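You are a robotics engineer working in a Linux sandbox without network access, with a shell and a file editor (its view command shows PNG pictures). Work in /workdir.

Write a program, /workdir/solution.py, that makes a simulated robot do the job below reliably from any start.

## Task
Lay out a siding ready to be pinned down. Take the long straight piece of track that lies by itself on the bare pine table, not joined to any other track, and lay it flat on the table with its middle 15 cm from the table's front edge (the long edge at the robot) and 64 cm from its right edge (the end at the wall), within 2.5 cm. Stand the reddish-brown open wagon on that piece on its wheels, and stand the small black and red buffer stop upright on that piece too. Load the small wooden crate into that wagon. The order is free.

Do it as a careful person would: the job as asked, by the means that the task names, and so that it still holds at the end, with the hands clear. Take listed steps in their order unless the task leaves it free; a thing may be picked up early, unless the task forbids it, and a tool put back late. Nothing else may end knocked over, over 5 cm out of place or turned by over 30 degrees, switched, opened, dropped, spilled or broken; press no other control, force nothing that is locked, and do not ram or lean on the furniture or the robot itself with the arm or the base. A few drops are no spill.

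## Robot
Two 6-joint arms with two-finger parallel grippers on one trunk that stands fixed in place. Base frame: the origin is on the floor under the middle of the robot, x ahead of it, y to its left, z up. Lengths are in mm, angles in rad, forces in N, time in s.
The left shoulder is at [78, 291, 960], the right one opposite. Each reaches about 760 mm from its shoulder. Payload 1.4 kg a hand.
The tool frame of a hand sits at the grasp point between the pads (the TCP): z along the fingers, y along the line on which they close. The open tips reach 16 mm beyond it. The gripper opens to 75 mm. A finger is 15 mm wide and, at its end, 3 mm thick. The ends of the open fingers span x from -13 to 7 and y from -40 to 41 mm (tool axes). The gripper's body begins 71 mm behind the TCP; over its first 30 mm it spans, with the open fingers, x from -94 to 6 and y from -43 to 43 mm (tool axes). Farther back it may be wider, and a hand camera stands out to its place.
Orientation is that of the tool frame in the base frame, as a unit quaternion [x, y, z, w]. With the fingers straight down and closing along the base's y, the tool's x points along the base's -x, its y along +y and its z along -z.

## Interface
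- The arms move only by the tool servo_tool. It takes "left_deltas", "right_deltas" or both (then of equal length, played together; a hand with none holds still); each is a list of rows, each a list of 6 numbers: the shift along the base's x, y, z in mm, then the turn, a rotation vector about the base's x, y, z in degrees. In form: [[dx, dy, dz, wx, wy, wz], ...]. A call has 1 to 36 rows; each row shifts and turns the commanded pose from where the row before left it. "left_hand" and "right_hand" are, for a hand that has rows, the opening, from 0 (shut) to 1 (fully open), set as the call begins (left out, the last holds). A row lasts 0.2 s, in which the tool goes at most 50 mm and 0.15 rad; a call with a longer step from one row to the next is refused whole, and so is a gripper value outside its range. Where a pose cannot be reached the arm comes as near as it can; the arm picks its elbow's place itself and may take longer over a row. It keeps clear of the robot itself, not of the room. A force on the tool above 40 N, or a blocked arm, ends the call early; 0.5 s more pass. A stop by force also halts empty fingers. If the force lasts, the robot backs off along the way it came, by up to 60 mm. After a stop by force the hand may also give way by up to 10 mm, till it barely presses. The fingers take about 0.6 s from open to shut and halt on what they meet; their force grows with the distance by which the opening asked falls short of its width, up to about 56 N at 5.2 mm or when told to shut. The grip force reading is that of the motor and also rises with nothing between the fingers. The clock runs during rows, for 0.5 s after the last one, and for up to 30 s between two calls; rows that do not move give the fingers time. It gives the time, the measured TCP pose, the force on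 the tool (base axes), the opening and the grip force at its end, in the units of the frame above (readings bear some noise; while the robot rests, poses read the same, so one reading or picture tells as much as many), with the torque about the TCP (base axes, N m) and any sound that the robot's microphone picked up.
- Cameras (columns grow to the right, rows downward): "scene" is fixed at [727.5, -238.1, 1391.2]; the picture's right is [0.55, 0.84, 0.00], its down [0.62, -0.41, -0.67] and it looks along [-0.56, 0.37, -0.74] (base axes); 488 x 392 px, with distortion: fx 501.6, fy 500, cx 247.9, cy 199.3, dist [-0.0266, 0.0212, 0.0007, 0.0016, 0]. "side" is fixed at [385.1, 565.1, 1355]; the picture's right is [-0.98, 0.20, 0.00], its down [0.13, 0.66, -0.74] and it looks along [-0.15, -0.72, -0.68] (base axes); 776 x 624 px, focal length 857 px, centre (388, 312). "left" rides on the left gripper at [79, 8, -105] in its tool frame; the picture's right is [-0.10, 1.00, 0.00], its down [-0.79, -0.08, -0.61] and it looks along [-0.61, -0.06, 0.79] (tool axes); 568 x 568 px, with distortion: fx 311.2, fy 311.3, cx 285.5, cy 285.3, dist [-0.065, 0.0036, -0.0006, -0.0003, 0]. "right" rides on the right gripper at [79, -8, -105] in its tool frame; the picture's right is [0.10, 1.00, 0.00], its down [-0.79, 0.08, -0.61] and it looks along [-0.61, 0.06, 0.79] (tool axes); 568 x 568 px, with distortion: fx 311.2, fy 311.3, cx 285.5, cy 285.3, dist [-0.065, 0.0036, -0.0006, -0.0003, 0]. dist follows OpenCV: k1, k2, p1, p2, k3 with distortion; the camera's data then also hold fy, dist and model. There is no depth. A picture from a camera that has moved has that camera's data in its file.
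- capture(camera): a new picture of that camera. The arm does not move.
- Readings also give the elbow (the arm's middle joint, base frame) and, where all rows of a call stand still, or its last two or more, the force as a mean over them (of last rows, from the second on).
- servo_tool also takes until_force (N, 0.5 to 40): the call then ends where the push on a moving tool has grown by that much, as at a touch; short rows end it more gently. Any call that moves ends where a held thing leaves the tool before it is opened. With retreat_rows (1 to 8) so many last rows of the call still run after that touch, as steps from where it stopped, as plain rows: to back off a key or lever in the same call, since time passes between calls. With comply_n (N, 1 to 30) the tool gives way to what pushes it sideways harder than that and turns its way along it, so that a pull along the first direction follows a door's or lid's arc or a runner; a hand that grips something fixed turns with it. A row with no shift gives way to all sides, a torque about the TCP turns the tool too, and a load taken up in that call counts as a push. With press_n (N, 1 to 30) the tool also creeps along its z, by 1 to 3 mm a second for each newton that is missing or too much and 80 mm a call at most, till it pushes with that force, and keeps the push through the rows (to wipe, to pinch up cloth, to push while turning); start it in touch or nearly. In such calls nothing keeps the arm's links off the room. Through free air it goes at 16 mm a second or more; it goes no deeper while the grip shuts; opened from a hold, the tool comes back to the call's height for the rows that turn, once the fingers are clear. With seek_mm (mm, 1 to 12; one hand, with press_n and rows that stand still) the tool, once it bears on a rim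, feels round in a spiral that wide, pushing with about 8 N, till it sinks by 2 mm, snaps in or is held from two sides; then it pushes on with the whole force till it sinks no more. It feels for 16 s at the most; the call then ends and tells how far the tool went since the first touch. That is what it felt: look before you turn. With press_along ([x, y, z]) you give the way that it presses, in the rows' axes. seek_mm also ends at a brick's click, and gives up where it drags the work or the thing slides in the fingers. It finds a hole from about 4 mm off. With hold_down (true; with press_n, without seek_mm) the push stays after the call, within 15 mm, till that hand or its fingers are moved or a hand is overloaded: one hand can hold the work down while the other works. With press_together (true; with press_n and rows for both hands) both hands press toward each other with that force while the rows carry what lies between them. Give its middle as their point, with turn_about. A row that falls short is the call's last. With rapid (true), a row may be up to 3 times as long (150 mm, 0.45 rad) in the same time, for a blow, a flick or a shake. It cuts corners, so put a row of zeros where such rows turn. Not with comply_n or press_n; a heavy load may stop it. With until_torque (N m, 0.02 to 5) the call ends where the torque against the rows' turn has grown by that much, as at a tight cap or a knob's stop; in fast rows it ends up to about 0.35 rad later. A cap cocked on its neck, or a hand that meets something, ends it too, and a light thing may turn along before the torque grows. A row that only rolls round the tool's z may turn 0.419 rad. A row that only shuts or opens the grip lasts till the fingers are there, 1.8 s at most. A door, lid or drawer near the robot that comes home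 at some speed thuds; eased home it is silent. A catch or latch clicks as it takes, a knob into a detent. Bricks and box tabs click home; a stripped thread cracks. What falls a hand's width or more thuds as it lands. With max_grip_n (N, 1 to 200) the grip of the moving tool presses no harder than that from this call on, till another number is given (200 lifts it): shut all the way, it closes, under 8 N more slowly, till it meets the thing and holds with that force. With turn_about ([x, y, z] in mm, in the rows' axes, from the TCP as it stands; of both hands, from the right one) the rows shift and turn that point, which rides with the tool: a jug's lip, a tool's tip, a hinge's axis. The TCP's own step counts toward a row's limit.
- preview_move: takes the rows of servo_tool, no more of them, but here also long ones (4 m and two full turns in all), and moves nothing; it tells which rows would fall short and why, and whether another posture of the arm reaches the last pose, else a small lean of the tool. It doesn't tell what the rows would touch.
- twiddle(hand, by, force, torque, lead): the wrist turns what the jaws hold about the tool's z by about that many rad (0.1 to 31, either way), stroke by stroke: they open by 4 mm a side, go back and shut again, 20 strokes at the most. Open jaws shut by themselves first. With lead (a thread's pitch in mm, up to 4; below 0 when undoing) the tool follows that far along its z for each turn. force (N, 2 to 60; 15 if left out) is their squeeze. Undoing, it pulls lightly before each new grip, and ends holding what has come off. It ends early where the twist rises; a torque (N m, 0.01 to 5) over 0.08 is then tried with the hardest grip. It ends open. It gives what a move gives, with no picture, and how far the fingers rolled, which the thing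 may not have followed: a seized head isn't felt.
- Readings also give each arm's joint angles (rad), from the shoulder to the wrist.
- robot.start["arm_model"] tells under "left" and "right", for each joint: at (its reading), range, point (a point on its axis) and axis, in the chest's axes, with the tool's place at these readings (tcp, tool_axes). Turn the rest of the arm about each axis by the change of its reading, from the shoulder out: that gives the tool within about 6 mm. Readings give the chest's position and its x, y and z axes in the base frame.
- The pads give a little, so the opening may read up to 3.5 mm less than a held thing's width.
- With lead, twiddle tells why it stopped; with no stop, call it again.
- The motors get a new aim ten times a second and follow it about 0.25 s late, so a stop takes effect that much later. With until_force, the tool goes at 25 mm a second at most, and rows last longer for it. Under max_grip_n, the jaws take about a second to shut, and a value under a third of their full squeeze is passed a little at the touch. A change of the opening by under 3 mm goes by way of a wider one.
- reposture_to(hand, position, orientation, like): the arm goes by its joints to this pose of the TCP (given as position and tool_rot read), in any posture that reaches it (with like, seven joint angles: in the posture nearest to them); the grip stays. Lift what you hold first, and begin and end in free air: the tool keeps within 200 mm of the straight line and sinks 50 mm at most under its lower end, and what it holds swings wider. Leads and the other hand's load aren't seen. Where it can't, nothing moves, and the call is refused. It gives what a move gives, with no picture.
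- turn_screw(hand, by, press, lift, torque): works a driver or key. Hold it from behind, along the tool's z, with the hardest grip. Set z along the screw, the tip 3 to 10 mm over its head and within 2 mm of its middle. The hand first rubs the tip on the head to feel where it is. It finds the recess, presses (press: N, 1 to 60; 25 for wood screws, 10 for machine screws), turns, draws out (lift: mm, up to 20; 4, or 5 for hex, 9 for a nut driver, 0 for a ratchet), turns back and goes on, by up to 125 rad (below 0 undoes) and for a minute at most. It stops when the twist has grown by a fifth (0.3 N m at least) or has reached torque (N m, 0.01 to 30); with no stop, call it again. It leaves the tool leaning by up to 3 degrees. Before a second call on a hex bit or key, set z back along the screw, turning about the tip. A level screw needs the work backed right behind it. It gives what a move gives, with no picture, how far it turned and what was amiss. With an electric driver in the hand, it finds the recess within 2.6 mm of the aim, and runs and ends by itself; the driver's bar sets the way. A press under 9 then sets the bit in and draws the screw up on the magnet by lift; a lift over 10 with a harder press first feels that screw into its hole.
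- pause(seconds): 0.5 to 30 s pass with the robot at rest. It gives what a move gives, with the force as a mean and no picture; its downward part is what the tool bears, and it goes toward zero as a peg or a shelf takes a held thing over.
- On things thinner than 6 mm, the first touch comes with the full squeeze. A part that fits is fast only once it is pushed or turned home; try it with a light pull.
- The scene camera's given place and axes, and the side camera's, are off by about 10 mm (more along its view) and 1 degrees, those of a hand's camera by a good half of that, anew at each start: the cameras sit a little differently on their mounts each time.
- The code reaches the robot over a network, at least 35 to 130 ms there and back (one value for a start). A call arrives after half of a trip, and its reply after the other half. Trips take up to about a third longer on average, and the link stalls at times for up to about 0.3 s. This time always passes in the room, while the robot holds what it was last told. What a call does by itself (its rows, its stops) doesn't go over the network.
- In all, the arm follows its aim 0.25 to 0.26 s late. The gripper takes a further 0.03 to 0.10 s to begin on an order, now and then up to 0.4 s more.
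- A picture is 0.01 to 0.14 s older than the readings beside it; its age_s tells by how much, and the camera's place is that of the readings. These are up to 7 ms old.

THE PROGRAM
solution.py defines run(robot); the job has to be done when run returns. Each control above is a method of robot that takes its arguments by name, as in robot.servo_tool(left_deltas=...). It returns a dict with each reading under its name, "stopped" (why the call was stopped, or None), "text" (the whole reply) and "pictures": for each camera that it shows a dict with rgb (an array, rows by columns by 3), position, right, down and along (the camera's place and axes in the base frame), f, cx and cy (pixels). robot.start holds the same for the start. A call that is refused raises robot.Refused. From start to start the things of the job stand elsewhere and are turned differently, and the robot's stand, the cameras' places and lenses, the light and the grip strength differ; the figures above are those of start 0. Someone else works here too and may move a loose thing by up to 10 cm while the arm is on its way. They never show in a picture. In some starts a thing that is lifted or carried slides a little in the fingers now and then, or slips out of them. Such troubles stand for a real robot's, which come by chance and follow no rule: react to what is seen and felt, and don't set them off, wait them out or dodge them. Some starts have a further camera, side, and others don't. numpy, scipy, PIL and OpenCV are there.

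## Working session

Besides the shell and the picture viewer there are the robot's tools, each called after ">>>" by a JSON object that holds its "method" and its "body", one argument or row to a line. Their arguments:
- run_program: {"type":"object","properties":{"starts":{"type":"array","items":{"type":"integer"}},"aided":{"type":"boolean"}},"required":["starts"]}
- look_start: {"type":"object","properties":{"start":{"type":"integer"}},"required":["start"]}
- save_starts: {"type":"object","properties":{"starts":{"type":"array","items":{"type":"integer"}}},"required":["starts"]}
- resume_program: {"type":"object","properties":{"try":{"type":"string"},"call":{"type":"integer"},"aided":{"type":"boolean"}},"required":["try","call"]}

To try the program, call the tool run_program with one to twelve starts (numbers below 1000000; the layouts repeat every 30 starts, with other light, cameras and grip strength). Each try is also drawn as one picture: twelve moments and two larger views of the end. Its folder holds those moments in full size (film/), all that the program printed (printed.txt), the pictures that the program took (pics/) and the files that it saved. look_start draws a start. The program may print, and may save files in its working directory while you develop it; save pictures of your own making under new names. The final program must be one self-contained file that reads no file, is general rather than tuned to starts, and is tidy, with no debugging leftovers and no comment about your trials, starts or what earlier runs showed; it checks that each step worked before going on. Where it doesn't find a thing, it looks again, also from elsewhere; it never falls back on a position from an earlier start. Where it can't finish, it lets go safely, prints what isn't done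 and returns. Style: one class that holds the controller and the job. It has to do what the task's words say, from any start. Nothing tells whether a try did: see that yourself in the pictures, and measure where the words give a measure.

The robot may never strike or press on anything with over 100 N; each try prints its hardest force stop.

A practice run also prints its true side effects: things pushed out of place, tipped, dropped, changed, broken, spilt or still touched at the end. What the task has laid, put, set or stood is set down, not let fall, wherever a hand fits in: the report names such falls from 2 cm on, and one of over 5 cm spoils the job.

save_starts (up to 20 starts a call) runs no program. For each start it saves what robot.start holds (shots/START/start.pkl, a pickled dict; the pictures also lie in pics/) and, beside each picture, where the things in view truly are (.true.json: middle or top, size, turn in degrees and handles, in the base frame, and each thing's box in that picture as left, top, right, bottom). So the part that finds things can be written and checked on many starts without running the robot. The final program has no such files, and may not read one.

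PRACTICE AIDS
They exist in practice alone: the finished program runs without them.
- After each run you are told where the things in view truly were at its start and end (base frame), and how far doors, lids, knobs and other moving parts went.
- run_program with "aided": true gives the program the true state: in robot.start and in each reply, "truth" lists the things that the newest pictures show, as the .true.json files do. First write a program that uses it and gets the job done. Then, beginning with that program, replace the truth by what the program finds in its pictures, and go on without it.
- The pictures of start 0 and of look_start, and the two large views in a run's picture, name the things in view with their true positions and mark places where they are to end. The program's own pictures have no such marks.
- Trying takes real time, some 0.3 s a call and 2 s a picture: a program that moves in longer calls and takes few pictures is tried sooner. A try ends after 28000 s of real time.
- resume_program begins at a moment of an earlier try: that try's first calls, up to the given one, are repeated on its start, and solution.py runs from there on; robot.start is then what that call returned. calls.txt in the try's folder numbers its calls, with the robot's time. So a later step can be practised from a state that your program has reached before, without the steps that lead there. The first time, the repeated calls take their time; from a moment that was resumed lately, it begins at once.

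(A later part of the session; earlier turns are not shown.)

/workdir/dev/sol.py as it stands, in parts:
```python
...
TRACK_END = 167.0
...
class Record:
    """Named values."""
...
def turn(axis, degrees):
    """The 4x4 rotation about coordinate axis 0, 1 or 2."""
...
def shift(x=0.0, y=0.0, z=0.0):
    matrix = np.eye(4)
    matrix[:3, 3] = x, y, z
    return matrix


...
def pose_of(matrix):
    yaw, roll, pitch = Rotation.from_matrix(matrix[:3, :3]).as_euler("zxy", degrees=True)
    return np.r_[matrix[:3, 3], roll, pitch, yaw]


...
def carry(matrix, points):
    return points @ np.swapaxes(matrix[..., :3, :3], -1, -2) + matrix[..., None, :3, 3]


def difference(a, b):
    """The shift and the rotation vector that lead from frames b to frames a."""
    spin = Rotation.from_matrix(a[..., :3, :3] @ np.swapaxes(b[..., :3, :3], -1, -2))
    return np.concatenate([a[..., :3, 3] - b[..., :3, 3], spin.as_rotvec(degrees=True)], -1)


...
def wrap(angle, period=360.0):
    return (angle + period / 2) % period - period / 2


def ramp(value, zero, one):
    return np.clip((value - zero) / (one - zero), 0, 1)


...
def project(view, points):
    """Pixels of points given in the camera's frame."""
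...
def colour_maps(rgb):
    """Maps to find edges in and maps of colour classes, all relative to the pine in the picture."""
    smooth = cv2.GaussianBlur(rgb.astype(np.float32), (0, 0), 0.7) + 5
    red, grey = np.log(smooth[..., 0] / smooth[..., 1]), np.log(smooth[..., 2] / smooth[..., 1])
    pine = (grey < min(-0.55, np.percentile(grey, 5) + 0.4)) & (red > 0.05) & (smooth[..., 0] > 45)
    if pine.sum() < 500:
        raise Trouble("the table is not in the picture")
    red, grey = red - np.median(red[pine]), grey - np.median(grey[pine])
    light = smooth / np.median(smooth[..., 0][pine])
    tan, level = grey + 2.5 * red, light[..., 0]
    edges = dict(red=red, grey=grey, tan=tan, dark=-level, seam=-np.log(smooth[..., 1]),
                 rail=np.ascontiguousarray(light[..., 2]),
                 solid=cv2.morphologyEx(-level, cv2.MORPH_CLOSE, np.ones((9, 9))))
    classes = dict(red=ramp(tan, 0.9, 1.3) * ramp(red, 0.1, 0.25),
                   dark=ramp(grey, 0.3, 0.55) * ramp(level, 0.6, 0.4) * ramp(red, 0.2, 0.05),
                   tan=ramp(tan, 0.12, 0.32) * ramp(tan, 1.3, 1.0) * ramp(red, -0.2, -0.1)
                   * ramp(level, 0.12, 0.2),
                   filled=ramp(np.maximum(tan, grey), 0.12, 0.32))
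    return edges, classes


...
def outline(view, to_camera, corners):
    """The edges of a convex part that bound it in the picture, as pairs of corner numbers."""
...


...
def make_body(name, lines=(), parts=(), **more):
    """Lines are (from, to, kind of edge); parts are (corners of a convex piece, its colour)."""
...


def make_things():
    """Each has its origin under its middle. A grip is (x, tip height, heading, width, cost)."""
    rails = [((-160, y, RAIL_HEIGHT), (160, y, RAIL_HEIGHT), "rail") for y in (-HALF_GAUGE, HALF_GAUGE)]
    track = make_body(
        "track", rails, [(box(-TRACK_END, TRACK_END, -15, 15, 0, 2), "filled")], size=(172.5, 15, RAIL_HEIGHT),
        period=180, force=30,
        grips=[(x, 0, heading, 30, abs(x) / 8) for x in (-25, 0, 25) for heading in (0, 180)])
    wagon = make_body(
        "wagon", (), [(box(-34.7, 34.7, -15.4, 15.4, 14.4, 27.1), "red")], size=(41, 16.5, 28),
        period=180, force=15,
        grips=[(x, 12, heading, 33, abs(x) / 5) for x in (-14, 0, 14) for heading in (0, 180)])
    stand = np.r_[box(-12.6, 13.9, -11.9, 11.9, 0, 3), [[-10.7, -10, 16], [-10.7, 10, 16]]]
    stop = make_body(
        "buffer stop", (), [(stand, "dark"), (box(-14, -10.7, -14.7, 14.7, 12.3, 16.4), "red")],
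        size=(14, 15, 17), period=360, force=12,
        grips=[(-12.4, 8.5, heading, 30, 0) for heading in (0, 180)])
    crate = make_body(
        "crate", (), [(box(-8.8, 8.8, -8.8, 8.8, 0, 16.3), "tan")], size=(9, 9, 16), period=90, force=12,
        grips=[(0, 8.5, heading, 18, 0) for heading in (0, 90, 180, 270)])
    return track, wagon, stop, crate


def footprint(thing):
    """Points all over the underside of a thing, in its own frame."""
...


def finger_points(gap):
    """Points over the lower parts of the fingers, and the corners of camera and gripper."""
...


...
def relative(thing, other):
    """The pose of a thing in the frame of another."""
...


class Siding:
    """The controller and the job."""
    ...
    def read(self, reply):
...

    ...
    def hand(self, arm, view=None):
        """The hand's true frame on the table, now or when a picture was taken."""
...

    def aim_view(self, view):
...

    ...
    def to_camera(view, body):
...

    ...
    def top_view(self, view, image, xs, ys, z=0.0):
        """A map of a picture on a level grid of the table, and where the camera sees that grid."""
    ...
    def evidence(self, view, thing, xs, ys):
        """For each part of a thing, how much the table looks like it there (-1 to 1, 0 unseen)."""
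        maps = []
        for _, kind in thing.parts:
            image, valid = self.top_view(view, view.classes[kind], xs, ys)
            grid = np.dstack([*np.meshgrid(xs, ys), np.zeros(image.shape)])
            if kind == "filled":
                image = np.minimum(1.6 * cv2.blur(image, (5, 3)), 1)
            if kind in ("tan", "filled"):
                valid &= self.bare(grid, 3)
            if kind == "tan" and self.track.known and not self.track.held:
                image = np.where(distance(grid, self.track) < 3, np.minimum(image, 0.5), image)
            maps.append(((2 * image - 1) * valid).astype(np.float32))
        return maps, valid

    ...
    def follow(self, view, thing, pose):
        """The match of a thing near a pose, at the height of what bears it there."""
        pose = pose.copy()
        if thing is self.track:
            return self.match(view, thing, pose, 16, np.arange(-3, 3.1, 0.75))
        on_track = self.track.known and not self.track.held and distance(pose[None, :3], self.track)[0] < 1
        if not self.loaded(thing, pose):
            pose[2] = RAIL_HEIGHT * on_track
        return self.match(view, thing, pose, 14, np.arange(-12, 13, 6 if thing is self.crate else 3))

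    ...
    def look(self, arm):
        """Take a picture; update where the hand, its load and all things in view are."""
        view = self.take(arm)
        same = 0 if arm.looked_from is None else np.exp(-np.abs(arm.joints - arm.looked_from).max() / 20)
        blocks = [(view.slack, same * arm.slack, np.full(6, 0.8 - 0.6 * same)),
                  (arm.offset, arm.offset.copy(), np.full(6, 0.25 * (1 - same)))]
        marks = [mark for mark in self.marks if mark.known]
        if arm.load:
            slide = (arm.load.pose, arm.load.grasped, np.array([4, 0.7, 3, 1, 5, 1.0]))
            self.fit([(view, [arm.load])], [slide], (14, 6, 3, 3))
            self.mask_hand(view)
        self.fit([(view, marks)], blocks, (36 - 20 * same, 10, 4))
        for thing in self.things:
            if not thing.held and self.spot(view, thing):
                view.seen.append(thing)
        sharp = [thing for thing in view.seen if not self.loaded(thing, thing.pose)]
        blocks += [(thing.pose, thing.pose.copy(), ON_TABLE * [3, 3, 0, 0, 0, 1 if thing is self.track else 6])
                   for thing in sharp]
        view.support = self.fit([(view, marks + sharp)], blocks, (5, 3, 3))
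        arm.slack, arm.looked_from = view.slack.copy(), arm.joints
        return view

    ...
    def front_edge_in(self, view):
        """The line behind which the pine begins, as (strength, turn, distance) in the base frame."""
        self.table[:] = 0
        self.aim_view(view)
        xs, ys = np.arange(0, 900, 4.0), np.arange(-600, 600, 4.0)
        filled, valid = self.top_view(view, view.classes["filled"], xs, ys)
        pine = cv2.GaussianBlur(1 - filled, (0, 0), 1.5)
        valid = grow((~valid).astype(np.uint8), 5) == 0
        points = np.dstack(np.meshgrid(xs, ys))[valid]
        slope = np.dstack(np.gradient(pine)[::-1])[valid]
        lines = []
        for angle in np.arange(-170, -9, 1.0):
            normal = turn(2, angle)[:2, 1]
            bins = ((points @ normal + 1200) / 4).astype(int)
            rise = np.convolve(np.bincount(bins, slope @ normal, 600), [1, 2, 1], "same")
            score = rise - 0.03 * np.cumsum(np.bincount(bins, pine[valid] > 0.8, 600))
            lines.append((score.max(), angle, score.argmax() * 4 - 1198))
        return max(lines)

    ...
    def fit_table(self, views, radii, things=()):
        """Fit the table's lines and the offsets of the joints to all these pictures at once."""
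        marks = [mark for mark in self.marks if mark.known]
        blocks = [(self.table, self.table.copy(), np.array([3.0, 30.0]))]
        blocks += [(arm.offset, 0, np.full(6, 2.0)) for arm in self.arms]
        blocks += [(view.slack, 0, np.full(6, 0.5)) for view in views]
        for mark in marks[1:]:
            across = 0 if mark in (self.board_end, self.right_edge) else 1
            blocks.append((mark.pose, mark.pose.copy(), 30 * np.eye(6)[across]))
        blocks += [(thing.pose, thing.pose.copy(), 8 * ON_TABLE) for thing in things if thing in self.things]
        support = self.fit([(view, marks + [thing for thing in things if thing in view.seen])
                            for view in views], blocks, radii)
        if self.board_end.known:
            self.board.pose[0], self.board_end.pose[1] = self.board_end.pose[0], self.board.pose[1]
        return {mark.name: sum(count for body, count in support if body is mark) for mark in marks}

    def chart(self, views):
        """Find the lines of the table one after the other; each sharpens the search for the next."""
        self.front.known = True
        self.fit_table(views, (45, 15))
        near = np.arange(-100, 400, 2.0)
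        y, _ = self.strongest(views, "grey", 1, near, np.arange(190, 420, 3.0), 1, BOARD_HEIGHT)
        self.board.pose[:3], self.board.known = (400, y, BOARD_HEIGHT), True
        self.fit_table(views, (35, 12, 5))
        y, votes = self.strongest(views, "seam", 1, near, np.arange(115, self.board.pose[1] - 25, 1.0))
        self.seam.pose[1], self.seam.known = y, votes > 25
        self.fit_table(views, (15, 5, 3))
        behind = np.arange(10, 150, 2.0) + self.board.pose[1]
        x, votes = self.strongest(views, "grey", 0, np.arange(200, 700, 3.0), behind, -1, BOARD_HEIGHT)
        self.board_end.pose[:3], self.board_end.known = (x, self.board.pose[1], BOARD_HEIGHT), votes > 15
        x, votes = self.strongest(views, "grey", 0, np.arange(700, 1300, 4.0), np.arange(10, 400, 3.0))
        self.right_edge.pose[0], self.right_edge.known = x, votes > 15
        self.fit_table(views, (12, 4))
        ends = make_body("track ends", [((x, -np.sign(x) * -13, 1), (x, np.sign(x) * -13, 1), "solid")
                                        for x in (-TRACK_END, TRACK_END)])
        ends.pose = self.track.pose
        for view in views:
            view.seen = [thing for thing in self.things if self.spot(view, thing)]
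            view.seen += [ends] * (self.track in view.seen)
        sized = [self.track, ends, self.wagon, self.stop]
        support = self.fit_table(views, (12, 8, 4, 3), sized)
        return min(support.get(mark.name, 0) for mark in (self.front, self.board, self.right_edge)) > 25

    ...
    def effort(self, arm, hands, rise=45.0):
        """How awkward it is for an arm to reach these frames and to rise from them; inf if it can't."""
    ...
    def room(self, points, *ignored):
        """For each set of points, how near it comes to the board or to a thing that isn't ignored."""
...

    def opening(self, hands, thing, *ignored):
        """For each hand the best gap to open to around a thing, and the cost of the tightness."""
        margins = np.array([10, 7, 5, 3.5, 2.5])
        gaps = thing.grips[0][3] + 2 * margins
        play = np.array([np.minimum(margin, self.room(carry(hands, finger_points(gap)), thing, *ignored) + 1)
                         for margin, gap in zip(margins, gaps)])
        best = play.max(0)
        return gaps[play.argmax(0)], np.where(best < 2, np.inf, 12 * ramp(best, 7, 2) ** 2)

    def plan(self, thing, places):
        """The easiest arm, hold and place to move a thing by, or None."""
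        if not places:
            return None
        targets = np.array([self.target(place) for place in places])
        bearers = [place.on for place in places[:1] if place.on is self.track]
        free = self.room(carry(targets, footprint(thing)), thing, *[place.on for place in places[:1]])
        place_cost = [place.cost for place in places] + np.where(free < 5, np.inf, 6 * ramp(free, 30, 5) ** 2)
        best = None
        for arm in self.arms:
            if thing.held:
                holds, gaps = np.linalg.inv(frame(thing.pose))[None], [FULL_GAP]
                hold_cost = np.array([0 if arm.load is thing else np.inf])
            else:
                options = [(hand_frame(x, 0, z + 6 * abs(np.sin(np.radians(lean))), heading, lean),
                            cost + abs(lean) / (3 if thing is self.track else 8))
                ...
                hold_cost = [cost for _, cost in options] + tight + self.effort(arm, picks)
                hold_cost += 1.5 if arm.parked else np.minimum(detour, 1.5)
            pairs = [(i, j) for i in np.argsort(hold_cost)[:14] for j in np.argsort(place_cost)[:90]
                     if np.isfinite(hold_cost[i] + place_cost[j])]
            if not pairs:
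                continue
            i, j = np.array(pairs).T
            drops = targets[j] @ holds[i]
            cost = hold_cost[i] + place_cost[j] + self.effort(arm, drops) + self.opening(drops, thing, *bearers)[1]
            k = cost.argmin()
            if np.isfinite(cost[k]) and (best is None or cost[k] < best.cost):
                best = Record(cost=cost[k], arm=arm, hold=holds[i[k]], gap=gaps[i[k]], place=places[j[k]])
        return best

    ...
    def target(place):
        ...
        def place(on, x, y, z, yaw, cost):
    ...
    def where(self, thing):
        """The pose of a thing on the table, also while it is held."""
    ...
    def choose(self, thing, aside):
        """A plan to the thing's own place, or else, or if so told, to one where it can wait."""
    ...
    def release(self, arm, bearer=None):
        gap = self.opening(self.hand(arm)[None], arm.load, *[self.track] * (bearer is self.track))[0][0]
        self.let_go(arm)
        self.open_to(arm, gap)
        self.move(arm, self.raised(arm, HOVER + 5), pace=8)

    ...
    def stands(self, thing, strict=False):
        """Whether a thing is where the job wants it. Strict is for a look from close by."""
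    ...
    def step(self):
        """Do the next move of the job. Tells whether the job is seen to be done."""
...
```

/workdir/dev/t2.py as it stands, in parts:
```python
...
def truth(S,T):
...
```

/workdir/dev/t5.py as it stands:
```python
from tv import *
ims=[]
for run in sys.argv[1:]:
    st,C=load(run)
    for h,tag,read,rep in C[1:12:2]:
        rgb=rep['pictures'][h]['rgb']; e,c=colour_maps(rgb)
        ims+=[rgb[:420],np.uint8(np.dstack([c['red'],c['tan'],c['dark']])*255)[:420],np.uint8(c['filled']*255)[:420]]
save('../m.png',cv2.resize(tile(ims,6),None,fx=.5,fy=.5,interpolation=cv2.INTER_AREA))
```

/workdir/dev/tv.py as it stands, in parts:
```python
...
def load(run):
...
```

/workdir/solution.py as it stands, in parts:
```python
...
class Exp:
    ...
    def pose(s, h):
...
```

View /workdir/m.png

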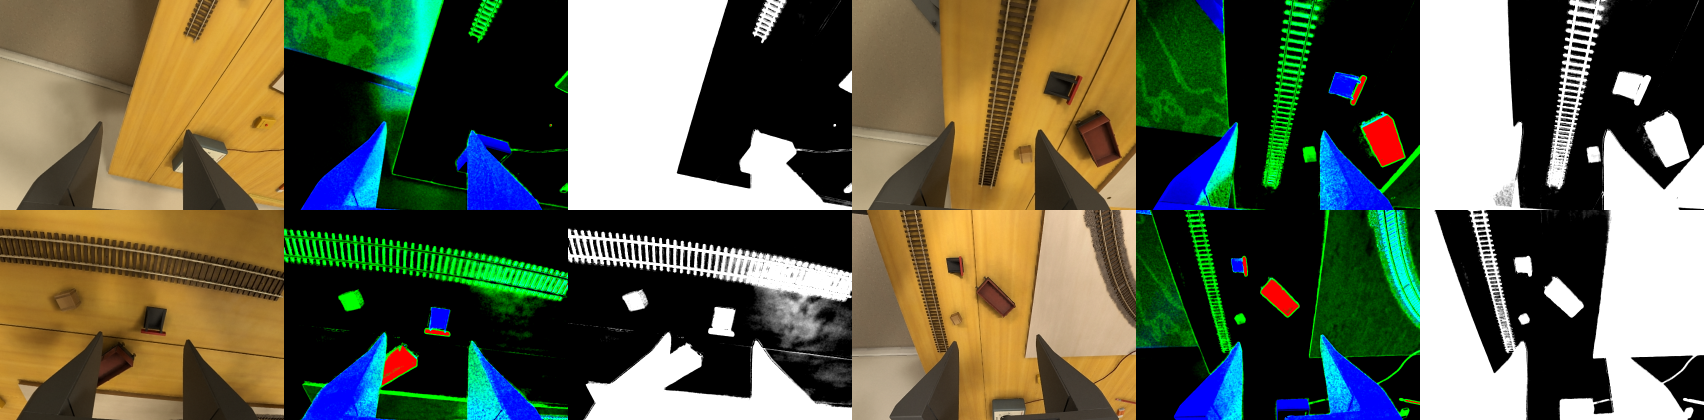

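```bash
cd /workdir/dev; python3 - <<'E'
s=open('sol.py').read()
def rep(a,b):
    global s
    assert s.count(a)==1,(s.count(a),a)
    s=s.replace(a,b)
rep('''    classes = dict(red=ramp(tan, 0.9, 1.3) * ramp(red, 0.1, 0.25),
                   dark=ramp(grey, 0.3, 0.55) * ramp(level, 0.6, 0.4) * ramp(red, 0.2, 0.05),
                   tan=ramp(tan, 0.12, 0.32) * ramp(tan, 1.3, 1.0) * ramp(red, -0.2, -0.1)
                   * ramp(level, 0.12, 0.2),
                   filled=ramp(np.maximum(tan, grey), 0.12, 0.32))
''','''    glare = np.clip(cv2.morphologyEx(cv2.blur(tan, (9, 9)), cv2.MORPH_OPEN, np.ones((71, 71))), -0.1, 0.2)
    stripes = 1 - level / cv2.morphologyEx(level, cv2.MORPH_CLOSE, np.ones((13, 13)))
    bare = ramp(np.maximum(tan, grey) - glare, 0.32, 0.12)
    classes = dict(red=ramp(tan, 0.9, 1.3) * ramp(red, 0.1, 0.25),
                   dark=ramp(grey, 0.3, 0.55) * ramp(level, 0.6, 0.4) * ramp(red, 0.2, 0.05),
                   tan=ramp(tan - glare, 0.1, 0.28) * ramp(tan, 1.3, 1.0) * ramp(red, -0.2, -0.1)
                   * ramp(level, 0.12, 0.2),
                   pine=bare, sleepers=np.maximum(1 - bare, ramp(stripes, 0.1, 0.3)))
''')
rep('0, 2), "filled")]','0, 2), "sleepers")]'); rep('kind == "filled"','kind == "sleepers"'); rep('("tan", "filled")','("tan", "sleepers")')
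rep('''        filled, valid = self.top_view(view, view.classes["filled"], xs, ys)
        pine = cv2.GaussianBlur(1 - filled, (0, 0), 1.5)''','''        pine, valid = self.top_view(view, view.classes["pine"], xs, ys)
        pine = cv2.GaussianBlur(pine, (0, 0), 1.5)''')
rep("np.minimum(1.6 * cv2.blur(image, (5, 3)), 1)","np.minimum(1.3 * cv2.blur(image, (4, 1), anchor=(2, 0)), 1)")
rep("cv2.blur(image, (4, 1), anchor=(2, 0))","cv2.blur(image, (5, 1))")
rep("pose, 16, np.arange(-3, 3.1, 0.75)","pose, 24, np.arange(-3, 3.1, 0.75)")
open('sol.py','w').write(s)
E
sed -i "s/'filled'/'sleepers'/" t5.py; python3 t2.py 004_start27 004_start24 004_start1 004_start5 004_start12 004_start17 003_start0 | cut -c1-135
```

```text
004_start27 [[53.0, -47.0, 230.0], [117.0, -47.0, 154.0]] [-44.3 133.8] true d 140 seam 161.8 board 270.8 end 397 right 879 (true 890) 
r corne  tr  -7.9 -5.8  0.7 wa    -            st    -            cr -12.4 -4.4  1.6 p115 b16 b17 t133 c19  0.2s
r corne  tr    -            wa    -            st    -            cr    -            p143 r45  0.3s
r corne  tr  -9.9 -6.2  0.8 wa -12.6 -4.5  0.1 st -14.8 -6.1 -2.6 cr -14.4 -1.9 13.9 p95 b29 r28 t120 w35 b33 c13  0.4s
r long   tr  -7.9 -5.4  0.7 wa -11.7 -5.1  0.3 st -11.9 -6.0  0.6 cr -11.5 -4.9  2.3 f84 p98 b27 b13 t250 w82 b90 c29  0.3s
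r open   tr    -            wa -11.4 -5.5  0.5 st -11.6 -6.7  0.7 cr -10.0 -5.6  1.5 p178 b116 b29 w111 b74 c57  0.3s
r buffe  tr -15.8 -6.0  0.8 wa -14.5 -5.5  0.1 st -14.5 -5.9  0.7 cr -13.1 -4.7 -0.2 p156 b77 t374 w51 b94 c40  0.2s
r model  tr  -8.0 -4.3 -0.0 wa -12.3 -5.0  1.1 st    -            cr -12.0 -5.5  0.5 f85 p87 t215 w109 c37  0.4s
l over   tr  -8.0 -5.3  0.6 wa -11.7 -5.4  0.7 st -10.0 -6.6  0.7 cr  -9.1 -5.4  0.5 f111 p120 b96 b49 t189 w71 b41 c21  0.3s
l long   tr  -8.0 -5.3  0.6 wa -10.5 -5.4  0.7 st -10.7 -6.2  1.0 cr -10.2 -5.2  0.3 f83 p79 b45 t261 w87 b95 c26  0.2s
004_start24 [[190.0, -48.0, 142.0], [50.0, -44.0, 114.0]] [-44.7 147.3] true d 140 seam 164.2 board 274.3 end 511 right 999 (true 990) 
r corne  tr   6.4  7.7  0.2 wa   3.3  9.3  0.0 st    ?            cr   1.3 11.7  4.2 p92 b48 b37 t178 w54 c17  0.3s
r corne  tr   8.4  7.8  0.2 wa   4.1  8.7  0.2 st    ?            cr   2.4  9.8  0.6 p98 b51 b31 r41 t113 w64 c22  0.2s
r corne  tr   8.4  7.8  0.3 wa   2.3  9.9 -0.3 st    ?            cr   0.6 13.2  6.6 p92 b53 b15 r23 t177 w28 c13  0.4s
r long   tr  -5.4  7.8  0.3 wa    ?            st    ?            cr  -2.4  9.7  0.9 f83 p37 b35 t251 c25  0.4s
r open   tr   4.5  8.2  0.2 wa   1.9  9.7  0.4 st   0.8  9.1  0.9 cr   1.0 10.6  1.7 p115 b89 t333 w100 b53 c25  0.3s
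r buffe  tr   8.4  8.7  0.4 wa   2.4  9.6  0.7 st   1.7  8.9  0.7 cr   2.2 10.1  0.6 p106 b108 t244 w49 b65 c25  0.2s
r model  tr   8.4  8.2  0.3 wa   4.1  9.7  0.3 st   2.8  9.2 -0.0 cr   3.1 10.3  0.7 p117 b110 b28 t238 w143 b64 c33  0.2s
l over   tr   2.5  7.7  0.1 wa   2.9  9.4  0.4 st   1.7  9.0 -0.1 cr   3.4  8.7  5.7 f106 p93 b112 b16 t163 w49 b36 c22  0.3s
l long   tr  12.3  7.9  0.2 wa   6.0  8.9  0.8 st   4.6  9.1  1.0 cr   4.7  9.6 -0.2 f116 p32 b18 t241 w44 b62 c39  0.2s
l open   tr  10.3  7.4  0.2 wa   4.3  8.9  0.4 st    -            cr   3.1  9.0 -0.6 f97 p65 b47 b22 t191 w122 c40  0.3s
l buffe  tr   8.4  7.8  0.3 wa   1.5 10.6  1.0 st  -0.1  8.7  0.4 cr   0.7  9.4 -1.0 f21 p91 b102 t243 w49 b53 c32  0.2s
l model  tr   8.4  8.3 -0.2 wa   0.3  8.8 -0.0 st  -0.3  9.1  0.3 cr  -0.4  9.6  0.4 p106 b61 b30 t148 w93 b83 c32  0.2s
004_start1 [[170.0, -46.0, 198.0], [56.0, -45.0, 198.0]] [-47.7 200.5] true d 190 seam 165.0 board 274.5 end 511 right 999 (true 990) T
r corne  tr  19.6 -4.6 -2.7 wa  19.5 -7.1 -3.5 st    ?            cr  22.5 -9.4  2.0 p65 b34 b30 t174 w50 c13  0.2s
r corne  tr  21.6 -4.0 -2.9 wa  20.1 -6.9 -3.5 st    ?            cr  23.2 -9.3  1.2 p87 b23 b16 r33 t140 w68 c18  0.3s
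r corne  tr  15.6 -5.1 -2.7 wa    -            st    ?            cr  22.9 -6.5  6.8 p90 b39 r12 t136 c13  0.3s
r long   tr  15.6 -4.8 -2.8 wa  13.4 -6.4 -3.2 st    ?            cr    -            f74 p81 b32 t252 w63  0.4s
r open   tr  17.6 -4.7 -3.2 wa  16.8 -7.2 -3.8 st    ?            cr  20.1-10.2 -3.8 f34 p79 b85 b23 r11 t167 w104 c22  0.2s
r buffe  tr    -            wa    -            st  13.3  1.0 -2.3 cr    -            p159 b117 b45  0.5s
r model  tr    -            wa  14.3 -5.4 -2.9 st    -            cr  15.4 -8.6  1.9 p149 b93 w99 c33  0.8s
l over   tr  19.6 -4.5 -2.8 wa  20.7 -6.5 -3.2 st  19.2  2.5 -3.2 cr  24.8 -9.7 -9.7 f86 p87 b94 b30 t188 w49 b73 c13  0.3s
l long   tr  25.5 -4.6 -2.9 wa  21.3 -5.5 -3.0 st    -            cr    -            f118 p78 b27 b16 t220 w70  0.4s
l open   tr  21.6 -4.6 -2.8 wa  19.1 -5.8 -2.9 st    -            cr  22.0 -8.3 -3.6 f91 p71 b82 b0 r24 t141 w103 c19  0.3s
l buffe  tr  11.7 -4.8 -2.6 wa  19.7 -5.3 -1.1 st  16.9  2.7 -2.9 cr    -            f94 p95 b85 t157 w34 b92  0.3s
004_start5 [[132.0, -43.0, 134.0], [63.0, -48.0, 174.0]] [-47.4 146.7] true d 140 seam 163.3 board 273.0 end 454 right 938 (true 939) T
r corne  tr  12.8 -6.3 -2.4 wa    -            st    -            cr  10.9-10.2 -1.6 p96 b22 b22 t153 c16  0.3s
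r corne  tr  12.8 -5.7 -2.6 wa    -            st    -            cr  11.9-11.2 -2.3 p132 b13 r49 t93 c23  0.3s
r corne  tr  10.8 -6.6 -2.4 wa    ?            st    -            cr   9.8-10.5  9.9 p96 b28 r34 t134 c8  0.4s
r long   tr   8.8 -5.7 -2.4 wa  10.4 -4.0 -2.6 st    -            cr    -            f79 p84 b23 t245 w76  0.4s
r open   tr   8.8 -5.5 -2.5 wa  10.6 -4.6 -2.1 st    -            cr   9.6-11.3 -1.5 p151 b93 t143 w103 c35  0.3s
r buffe  tr    -            wa    -            st   8.9  4.5 -1.6 cr    -            p102 b92 b57  0.6s
r model  tr   2.9 -6.2 -2.3 wa  -1.5 -5.8  0.5 st    -            cr  -1.5-13.8 -3.4 f61 p117 b79 t87 w30 c43  0.4s
l over   tr  12.8 -6.0 -2.6 wa  11.5 -5.0 -2.0 st    -            cr  13.3-15.0  3.8 f105 p109 b84 b43 t175 w70 c14  0.3s
l long   tr  14.8 -5.8 -2.5 wa  12.8 -4.3 -2.1 st    -            cr    -            f123 p71 b13 t253 w86  0.4s
l open   tr  14.8 -5.5 -2.4 wa  10.7 -4.8 -1.6 st    -            cr  11.1-13.8 -3.6 p182 b111 t163 w100 c23  0.2s
l buffe  tr   4.9 -5.2 -2.4 wa    -            st   9.8  5.0 -2.1 cr    -            p94 b95 t75 b95  0.3s
l model  tr  12.8 -6.1 -2.6 wa    -            st    -            cr  12.7-14.2 -2.0 f65 p120 b48 b4 r31 t152 c23  0.3s
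004_start12 [[202.0, -44.0, 182.0], [60.0, -48.0, 186.0]] [-44.3 189.2] true d 190 seam 163.7 board 272.2 end 407 right 889 (true 890) 
r corne  tr   2.3  1.5  0.8 wa  -3.2  3.2  0.1 st    -            cr    -            p68 b13 b14 r13 t114 w52  0.3s
r corne  tr    -            wa  -3.6  3.2  0.2 st    -            cr    -            p83 r37 w65  0.3s
r corne  tr  22.2  1.5  0.8 wa    -            st    ?            cr    -            p90 b28 r33 t116  0.3s
r long   tr  10.3  1.7  0.7 wa    -            st  -1.1  0.3  0.1 cr  -1.0  3.3 -8.3 f85 p67 b41 b20 t251 b105 c14  0.4s
r open   tr    -            wa  -2.3  4.1  0.1 st    -            cr  -2.5  4.4 -6.4 p132 b83 b35 w102 c14  0.6s
r buffe  tr    -            wa    -            st  -7.4  0.5  0.1 cr    -            p152 b135 b97  0.4s
l over   tr   6.4  1.9  0.6 wa  -2.9  3.1  0.6 st    -            cr  -2.7  3.5  5.8 f105 p89 b93 b55 t184 w52 c13  0.2s
l long   tr   6.4  1.7  0.5 wa    -            st  -4.2 -0.0  0.8 cr  -3.5  2.0 -0.9 f99 p73 b37 b15 t258 b46 c20  0.3s
l open   tr  10.3  2.2  0.5 wa  -0.6  4.1  0.8 st    -            cr  -1.9  1.7 -1.5 f80 p76 b55 b27 r2 t152 w105 c52  0.3s
l buffe  tr  -7.4  1.9  0.6 wa    -            st  -7.1  0.5  0.3 cr    -            p173 b108 t92 b89  0.3s
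l model  tr    -            wa  -3.2  3.1  0.2 st    -            cr  -2.7  2.2 -1.3 p37 b124 b33 w132 c32  0.6s
004_start17 [[156.0, -42.0, 118.0], [62.0, -37.0, 38.0]] [-46.1 143.7] true d 140 seam 164.6 board 274.8 end 463 right 941 (true 939) T
r corne  tr  15.7 -2.3 -1.1 wa    -            st    -            cr  13.9 -0.8  5.5 p114 b21 b17 t142 c10  0.3s
r corne  tr    -            wa    -            st    -            cr  14.8 -0.6 -0.7 p118 b19 b11 r35 c15  0.4s
r corne  tr  15.7 -3.0 -1.0 wa    ?            st    -            cr    -            p97 b32 r22 t139  0.4s
r long   tr  17.7 -2.2 -1.2 wa  13.3 -0.8 -1.0 st    -            cr  14.1 -2.4 -0.0 f111 p85 b33 b18 t244 w75 c24  0.4s
r open   tr  21.6 -1.8 -1.0 wa  13.0 -0.5 -0.5 st    -            cr  15.4 -1.7 11.7 p140 b129 b13 t114 w110 c14  0.2s
r buffe  tr   7.8 -2.1 -1.2 wa  13.7  0.1 -0.5 st  11.0  1.8 -1.8 cr    -            f30 p145 b71 t256 w61 b98  0.3s
r model  tr    -            wa    -            st    -            cr  13.4 -2.3  0.5 p188 b121 b26 c34  0.7s
l over   tr  11.8 -2.4 -1.3 wa  12.2 -1.4 -0.6 st    -            cr  14.5 -1.5 -5.4 f104 p105 b93 b40 t172 w69 c20  0.3s
l long   tr  17.7 -2.2 -1.3 wa  12.5 -0.7 -1.0 st    -            cr  13.8 -1.1-11.0 f106 p73 b22 t235 w71 c22  0.4s
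003_start0 [[124.0, -49.0, 190.0], [69.0, -51.0, 238.0]] [-53.6 155.5] true d 190 seam 167.1 board 274.7 end 362 right 873 (true 890) T
r        tr    -            wa    -            st    ?            cr  57.6 22.8-12.5 c12  0.6s
r        tr    -            wa    -            st    ?            cr  49.9 14.1 -6.0 r43 c10  0.6s
l        tr   8.2-62.6 -9.0 wa  20.8-60.2 -8.4 st  21.8-45.9 -7.7 cr  18.1-82.5 -2.5 f91 p104 b91 b20 t176 w62 b39 c15  0.5s
l        tr  12.2-62.2 -8.8 wa  19.4-60.0 -8.8 st  19.6-45.2 -8.4 cr  15.0-81.8 -7.1 f85 p81 b63 b15 t240 w95 b65 c25  0.3s
l        tr   8.2-62.3 -8.7 wa  19.9-59.7 -8.7 st    -            cr  17.5-81.4 -6.8 f89 p75 b31 t255 w113 c16  0.3s
l        tr  10.2-63.0 -8.7 wa  15.0-59.7 -7.9 st  16.4-45.5 -8.6 cr    -            f57 p82 b104 t214 w96 b70  0.3s
l        tr    -            wa  15.6-59.8 -8.3 st  16.2-45.4 -8.6 cr    -            p165 b109 b26 w102 b78  0.8s
l        tr    -            wa  12.0-58.2 -8.2 st  12.2-45.6 -8.6 cr    -            p191 b108 w49 b80  0.4s
l        tr    -            wa  11.2-58.7 -9.1 st  13.3-45.5 -8.0 cr    -            f29 p137 b112 w44 b71  0.4s
l        tr   8.3-63.0 -8.7 wa    -            st    -            cr  11.9-81.8 -4.7 f96 p143 b42 b24 t109 c40  0.4s
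l        tr   6.3-62.5 -8.7 wa  14.9-60.0 -8.4 st  16.0-45.7 -9.1 cr    -            f131 p82 b103 t213 w84 b68  0.3s
l        tr   8.3-62.4 -8.8 wa  15.5-59.9 -8.4 st  16.6-45.6 -9.1 cr  10.7-82.3-15.7 f132 p64 b106 t213 w84 b69 c16  0.3s
l        tr  10.2-62.4 -8.8 wa  16.1-59.9 -8.3 st  17.1-45.7 -9.0 cr  12.0-82.1-14.8 f131 p82 b115 b0 t211 w86 b67 c22  0.3s
```

```bash
cd /workdir/dev; python3 - <<'E'
s=open('sol.py').read()
def rep(a,b):
    global s
    assert s.count(a)==1,(s.count(a),a)
    s=s.replace(a,b)
rep('''        ends = make_body("track ends", [((x, -np.sign(x) * -13, 1), (x, np.sign(x) * -13, 1), "solid")
                                        for x in (-TRACK_END, TRACK_END)])
        ends.pose = self.track.pose
''','')
rep('''            view.seen += [ends] * (self.track in view.seen)
        sized = [self.track, ends, self.wagon, self.stop]
        support = self.fit_table(views, (12, 8, 4, 3), sized)''','''        support = self.fit_table(views, (12, 8, 4, 3), [self.track, self.wagon, self.stop])''')
rep(" for thing in things if thing in self.things]"," for thing in things]")
rep('''    track = make_body(
        "track", rails,''','''    ends = [((k * TRACK_END, k * 13, 1), (k * TRACK_END, -k * 13, 1), "solid") for k in (-1, 1)]
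    track = make_body(
        "track", rails + ends,''')
rep("ON_TABLE * [3, 3, 0, 0, 0, 1 if thing is self.track else 6])","ON_TABLE * [6, 3, 0, 0, 0, 1 if thing is self.track else 6])")
open('sol.py','w').write(s)
E
cat > dbg.py <<'E'

# ================= debugging wrapper =================
import pickle, time, traceback
_NAME={'long straight track':'track','open wagon':'wagon','buffer stop':'stop','model crate':'crate'}
def _overlay(S,view,rgb):
    im=rgb.copy(); im[view.hidden>0]=im[view.hidden>0]//8*7
    S.aim_view(view)
    def seg(T,a,b,col):
        P=carry(T,a+np.linspace(0,1,60)[:,None]*(b-a)); P=P[P[:,2]>25]
        if len(P)>1: cv2.polylines(im,[np.int32(np.clip(project(view,P),-2e3,2e3)*16)],False,col,1,cv2.LINE_AA,4)
    for body in S.marks+list(S.things):
        if not body.known: continue
        T=S.to_camera(view,body); col=(0,255,255) if body in S.marks else (0,255,0) if body in view.seen else (255,0,255) if body.held else (255,255,255)
        for a,b,k in body.lines: seg(T,a,b,col)
        if body is not S.track:
            for c,k in body.parts:
                if carry(T,c)[:,2].min()>10:
                    for i,j in outline(view,T,c): seg(T,c[i],c[j],col)
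    return im
class _Rec:
    def __init__(s,r): s.r=r; s.start=r.start; s.Refused=r.Refused; s.calls=[]; s.truth={}; s.clock=0; s.note(r.start)
    def note(s,rep):
        s.clock=rep.get('clock',s.clock) or s.clock; s.fresh={}
        for t in rep.get('truth') or []:
            if t['name'] in _NAME and not (t['name'][0]=='l' and t['centre'][1]>330): s.truth[_NAME[t['name']]]=s.fresh[_NAME[t['name']]]=t
    def __getattr__(s,n):
        def f(**kw):
            rep=getattr(s.r,n)(**kw); s.note(rep); s.last=rep
            for p in (rep.get('pictures') or {}).values(): s.rgb=p['rgb']
            s.calls.append((n,kw,{k:({c:{a:b for a,b in p.items() if a!='rgb'} for c,p in v.items()} if k=='pictures' and v else v) for k,v in rep.items() if k!='text'}))
            return rep
        return f
class _Dbg(Siding):
    L=[]
    def say(s,*a): s.L.append('%3d %5.0fs '%(len(s.robot.calls),s.robot.clock)+' '.join(map(str,a)))
    def f(s,a): return ' '.join('%.1f'%x for x in a)
    def take(s,arm,picture=None):
        v=super().take(arm,picture); v.rgb=picture['rgb'] if picture else s.robot.rgb; v.no=len(s.robot.calls); return v
    def dump(s,v): cv2.imwrite('ov_%03d.jpg'%v.no,_overlay(s,v,v.rgb)[...,::-1])
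    def chart(s,views):
        r=super().chart(views)
        for v in views: s.dump(v)
        s.say('chart',r,'table',s.f(s.table),'seam/board/end/right',s.f([s.seam.pose[1],s.board.pose[1],s.board.pose[0],s.right_edge.pose[0]]),[t.name[:2] for t in s.things if t.known],'off',s.f(s.left.offset),'|',s.f(s.right.offset)); return r
    def look(s,arm):
        v=super().look(arm); s.dump(v); h=s.hand(arm); o=''
        for t in v.seen: o+=' %s(%s)'%(t.name[:2],s.f(t.pose[[0,1,5]]))
        if arm.load: o+=' HELD(%s)'%s.f(arm.load.pose-arm.load.grasped)+' at(%s)'%s.f(s.where(arm.load))
        s.say('  look',arm.name[0],'tip',s.f(h[:3,3]),o,''.join(b.name[0]+str(c) for b,c in v.support),'T',s.tr(arm.load.name if arm.load else None)); return v
    def tr(s,only=None):
        T=s.robot.truth; o=''
        if 'track' not in T: return ''
        k=T['track']; F=np.linalg.inv(shift(*k['centre'][:2],750)@turn(2,wrap(k['yaw']+45,180)-45))
        for n,t in s.robot.fresh.items():
            if only and (n[:2]==only[:2] or n=='stop' and only[0]=='b'):
                c=carry(F,np.array([t['centre']]))[0]; o+='%s rel %s yaw %.0f tilt %s'%(n,s.f(c),wrap(t['yaw']-k['yaw'],180),t['tilt'])
        return o
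    def settle(s,arm,goal,tolerance,pace=8.0):
        n=len(s.robot.calls); super().settle(arm,goal,tolerance,pace); s.say('    settle x%d'%(len(s.robot.calls)-n),s.f(difference(goal,s.hand(arm))))
    def grasp(s,thing,plan):
        p=pose_of(plan.hold); s.say('grasp',thing.name,plan.arm.name,'cost %.1f'%plan.cost,'hold',s.f(p),'gap',plan.gap,'to',plan.place.on and plan.place.on.name,s.f(plan.place.pose))
        super().grasp(thing,plan); s.say('  held gap',plan.arm.gap,s.f(thing.pose))
    def release(s,arm,bearer=None):
        s.say('  release at',s.f(s.where(arm.load)),'F',s.robot.last.get(arm.name+'_wrist_force')); super().release(arm,bearer)
    def transfer(s,thing,aside=False):
        s.say('TRANSFER',thing.name,'aside' if aside else '')
        try: super().transfer(thing,aside)
        except Trouble as e: s.say('TROUBLE',e); raise
        s.say('DONE',thing.name,'placed',thing.placed,'rel',s.f(relative(thing,s.track)),'goal',s.f(s.goal),'T',s.tr(thing.name))
    def look_over(s,w): s.say('look_over',[t.name for t in w]); super().look_over(w)
def run(robot):
    R=_Rec(robot); S=_Dbg(R); t=time.process_time()
    try: S.run()
    except Exception: print(traceback.format_exc()[-900:])
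    finally:
        open('log.txt','w').write('\n'.join(S.L)+'\n'); pickle.dump((robot.start,R.calls),open('calls.pkl','wb'))
        print('calls',len(R.calls),'pics',sum(c[0]=='capture' for c in R.calls),'clock',R.clock,'cpu %.0f'%(time.process_time()-t))
E
cat > mk.sh <<'E'
#!/bin/sh
cd /workdir/dev
if [ "$1" = clean ]; then cp sol.py ../solution.py; else cat sol.py dbg.py > ../solution.py; fi
python3 -m py_compile ../solution.py
E
chmod +x mk.sh; ./mk.sh
cat > t6.py <<'E'
# offline planner test on the true layouts
from t2 import *
import json
for s in range(30):
    st=pickle.load(open(f'../shots/{s}/start.pkl','rb')); S=Siding(Record(start=st))
    import glob
    TT=[t for f in glob.glob(f'../shots/{s}/pics/*.true.json') for t in json.load(open(f))['things']]
    tr=[t for t in TT if t['name'][:4]=='long' and t['centre'][2]<755][0]['centre']
    S.table[:]=-45,(tr[0]+tr[1])*.70711-70; T=truth(S,TT)
    if len(T)<4: print(s,'missing'); continue
    for n in T: getattr(S,n).pose[:]=T[n]; getattr(S,n).known=True
    S.goal=np.array([T['track'][0]+30,150]); S.board.pose[:3]=S.goal[0]+156,273,10
    S.look_over=lambda w:None; out=[]; t=time.time()
    def transfer(thing,aside=False):
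        p=S.choose(thing,aside)
        if p is None: out.append('FAIL '+thing.name); raise Trouble
        lean=np.degrees(np.arccos(p.hold[2,2])); thing.pose[:]=pose_of(S.target(p.place)); thing.placed=S.stands(thing)
        out.append(f"{thing.name[:2]}{'' if thing.placed else '>'}:{p.arm.name[0]} c{p.cost:.0f} l{lean:.0f} g{p.gap-thing.grips[0][3]:.0f}")
        S.left.parked=p.arm is not S.left; S.right.parked=not S.left.parked
    S.transfer=transfer
    try:
        for k in range(12):
            if S.step(): break
    except Trouble: pass
    print(s,' | '.join(out),'%.0fs'%(time.time()-t))
E
python3 t6.py
```

```text
Traceback (most recent call last):
  File "/workdir/dev/t6.py", line 23, in <module>
    if S.step(): break
       ~~~~~~^^
  File "/workdir/dev/sol.py", line 1123, in step
    plans = [self.choose(other, True) for other in movable]
             ~~~~~~~~~~~^^^^^^^^^^^^^
  File "/workdir/dev/sol.py", line 952, in choose
    plan = self.plan(thing, self.places_aside(thing))
  File "/workdir/dev/sol.py", line 882, in plan
    gaps, tight = self.opening(picks, thing, *[self.track] * (thing.pose[2] > 1))
                                              ~~~~~~~~~~~~~^~~~~~~~~~~~~~~~~~~~~
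TypeError: can't multiply sequence by non-int of type 'numpy.bool'
```

```bash
cd /workdir/dev; wc sol.py; grep -c "def " sol.py; grep "def " sol.py | sort | uniq -d; python3 - <<'E'
s=open('sol.py').read()
def rep(a,b):
    global s
    assert s.count(a)==1,(s.count(a),a)
    s=s.replace(a,b)
rep("self.opening(picks, thing, *[self.track] * (thing.pose[2] > 1))","self.opening(picks, thing, thing.pose[2] > 1)")
rep('''    def opening(self, hands, thing, *ignored):
        """For each hand the best gap to open to around a thing, and the cost of the tightness."""
''','''    def opening(self, hands, thing, over_track):
        """For each hand the best gap to open to around a thing, and the cost of the tightness."""
        ignored = [thing, self.track] if over_track else [thing]
''')
rep("finger_points(gap)), thing, *ignored) + 1)","finger_points(gap)), *ignored) + 1)")
rep('''        bearers = [place.on for place in places[:1] if place.on is self.track]
        free = self.room(carry(targets, footprint(thing)), thing, *[place.on for place in places[:1]])
''','''        bearer = places[0].on
        free = self.room(carry(targets, footprint(thing)), thing, bearer, bearer and self.track)
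''')
rep("cost = hold_cost[i] + place_cost[j] + self.effort(arm, drops) + self.opening(drops, thing, *bearers)[1]","cost = hold_cost[i] + place_cost[j] + self.effort(arm, drops)\n            cost += self.opening(drops, thing, bearer is not None)[1]")
rep("arm.load, *[self.track] * (bearer is self.track))[0][0]","arm.load, bearer is not None)[0][0]")
open('sol.py','w').write(s)
E
python3 t6.py
```

```text
 1155  7252 60226 sol.py
94
0 wa>:l c1 l0 g20 | cr>:l c4 l16 g20 | tr:l c3 l0 g20 | wa:l c0 l0 g20 | bu:l c4 l24 g20 | cr:l c2 l8 g20 2s
1 bu>:l c1 l0 g20 | wa>:l c7 l32 g20 | tr:r c4 l0 g20 | wa:l c5 l24 g20 | bu:l c0 l0 g20 | cr:r c6 l32 g20 2s
2 cr>:r c6 l32 g20 | tr:r c3 l0 g20 | wa:r c9 l32 g20 | bu:l c3 l8 g20 | cr:l c4 l24 g20 1s
3 wa>:l c2 l8 g20 | bu>:l c2 l0 g20 | cr>:r c5 l24 g20 | tr:r c0 l0 g20 | wa:l c3 l8 g20 | bu:l c1 l0 g20 | cr:r c4 l24 g20 3s
4 cr>:l c1 l0 g20 | bu>:l c2 l0 g14 | wa>:l c2 l0 g20 | tr:r c2 l0 g20 | wa:l c2 l0 g20 | bu:r c2 l0 g20 | cr:l c2 l0 g20 4s
5 wa>:l c2 l0 g20 | cr>:l c5 l24 g20 | tr:r c2 l0 g20 | wa:l c2 l0 g20 | bu:l c0 l0 g20 | cr:l c3 l16 g20 3s
6 wa>:l c1 l0 g20 | bu>:l c2 l0 g20 | cr>:l c2 l0 g20 | tr:l c1 l0 g20 | wa:l c1 l0 g20 | bu:l c3 l24 g20 | cr:l c1 l0 g20 5s
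7 bu>:l c1 l0 g20 | wa>:l c5 l32 g20 | cr>:r c6 l16 g20 | tr:r c0 l0 g20 | wa:l c5 l24 g20 | bu:l c3 l0 g20 | cr:l c1 l0 g20 3s
8 bu>:l c2 l0 g20 | cr>:l c5 l16 g20 | wa>:r c10 l16 g20 | tr:r c0 l0 g20 | wa:r c2 l0 g20 | bu:l c4 l0 g20 | cr:l c1 l0 g20 3s
9 wa>:l c6 l32 g20 | tr:r c2 l0 g20 | wa:l c4 l8 g20 | bu:l c1 l0 g20 | cr:l c5 l32 g20 1s
10 bu>:l c2 l0 g20 | wa>:l c3 l16 g20 | tr:r c2 l0 g20 | wa:l c3 l8 g20 | bu:l c0 l0 g20 | cr:r c4 l16 g20 2s
11 wa>:l c2 l0 g20 | cr>:l c5 l24 g20 | tr:r c2 l0 g20 | wa:l c2 l0 g20 | bu:l c3 l0 g20 | cr:l c3 l16 g20 2s
12 bu>:l c2 l0 g20 | wa>:l c6 l16 g20 | tr:l c1 l0 g20 | wa:l c1 l0 g20 | bu:l c1 l0 g20 | cr:l c2 l16 g20 2s
13 bu>:l c2 l0 g20 | wa>:l c3 l0 g20 | tr:r c2 l0 g20 | wa:l c2 l0 g20 | bu:l c0 l0 g20 | cr:l c3 l16 g20 2s
14 wa>:l c3 l8 g20 | tr:r c2 l0 g20 | wa:l c2 l0 g20 | bu:l c1 l0 g20 | cr:l c2 l0 g20 1s
15 wa>:l c2 l0 g20 | tr:r c2 l0 g20 | wa:l c3 l0 g20 | bu:r c4 l24 g20 | cr:r c6 l32 g20 1s
16 wa>:l c3 l8 g20 | tr:r c2 l0 g20 | wa:l c2 l0 g20 | bu:l c3 l0 g20 | cr:r c6 l32 g20 1s
17 wa>:l c2 l0 g20 | bu>:l c2 l0 g20 | tr:r c2 l0 g20 | wa:l c2 l0 g20 | bu:l c1 l0 g20 | cr:l c4 l24 g20 2s
18 bu>:l c1 l0 g20 | wa>:l c2 l8 g20 | cr>:l c5 l24 g20 | tr:r c2 l0 g20 | wa:l c3 l8 g20 | bu:r c2 l0 g20 | cr:r c3 l24 g20 4s
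19 wa>:l c2 l0 g20 | tr:r c2 l0 g20 | wa:l c3 l0 g20 | bu:r c4 l16 g20 | cr:r c4 l24 g20 1s
20 wa>:l c2 l0 g20 | cr>:l c4 l24 g20 | tr:r c2 l0 g20 | wa:l c2 l0 g20 | bu:l c1 l0 g20 | cr:l c3 l16 g20 2s
21 wa>:l c1 l0 g20 | tr:r c3 l0 g20 | wa:l c2 l0 g20 | bu:l c0 l0 g20 | cr:l c16 l32 g5 1s
22 wa>:l c1 l0 g20 | bu>:l c3 l0 g20 | tr:l c0 l0 g20 | wa:l c0 l0 g20 | bu:l c0 l0 g20 | cr:l c2 l16 g20 2s
23 wa>:l c1 l0 g20 | cr>:r c6 l24 g20 | tr:r c0 l0 g20 | wa:l c3 l0 g20 | bu:l c9 l32 g10 | cr:r c5 l24 g20 2s
24 bu>:l c1 l0 g20 | cr>:l c3 l0 g20 | wa>:r c8 l0 g20 | tr:r c1 l0 g20 | wa:r c2 l0 g20 | bu:l c4 l0 g20 | cr:l c2 l0 g20 4s
25 cr>:l c2 l0 g20 | wa>:l c5 l24 g20 | tr:r c2 l0 g20 | wa:l c4 l16 g20 | bu:l c1 l0 g20 | cr:l c1 l0 g20 3s
26 cr>:l c2 l0 g20 | wa>:l c5 l24 g20 | tr:r c8 l0 g20 | wa:l c8 l24 g20 | bu:r c5 l8 g10 | cr:l c2 l0 g20 3s
27 wa>:l c1 l0 g20 | bu>:l c2 l0 g20 | cr>:l c4 l16 g20 | tr:l c0 l0 g20 | wa:l c0 l0 g20 | bu:l c0 l0 g20 | cr:l c2 l16 g20 5s
28 wa>:l c2 l0 g20 | cr>:l c3 l16 g20 | tr:r c2 l0 g20 | wa:l c3 l0 g20 | bu:l c7 l32 g20 | cr:l c2 l0 g20 2s
29 wa>:l c2 l0 g20 | cr>:l c4 l16 g20 | tr:r c3 l0 g20 | wa:l c2 l0 g20 | bu:l c1 l0 g20 | cr:l c3 l16 g20 2s
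```

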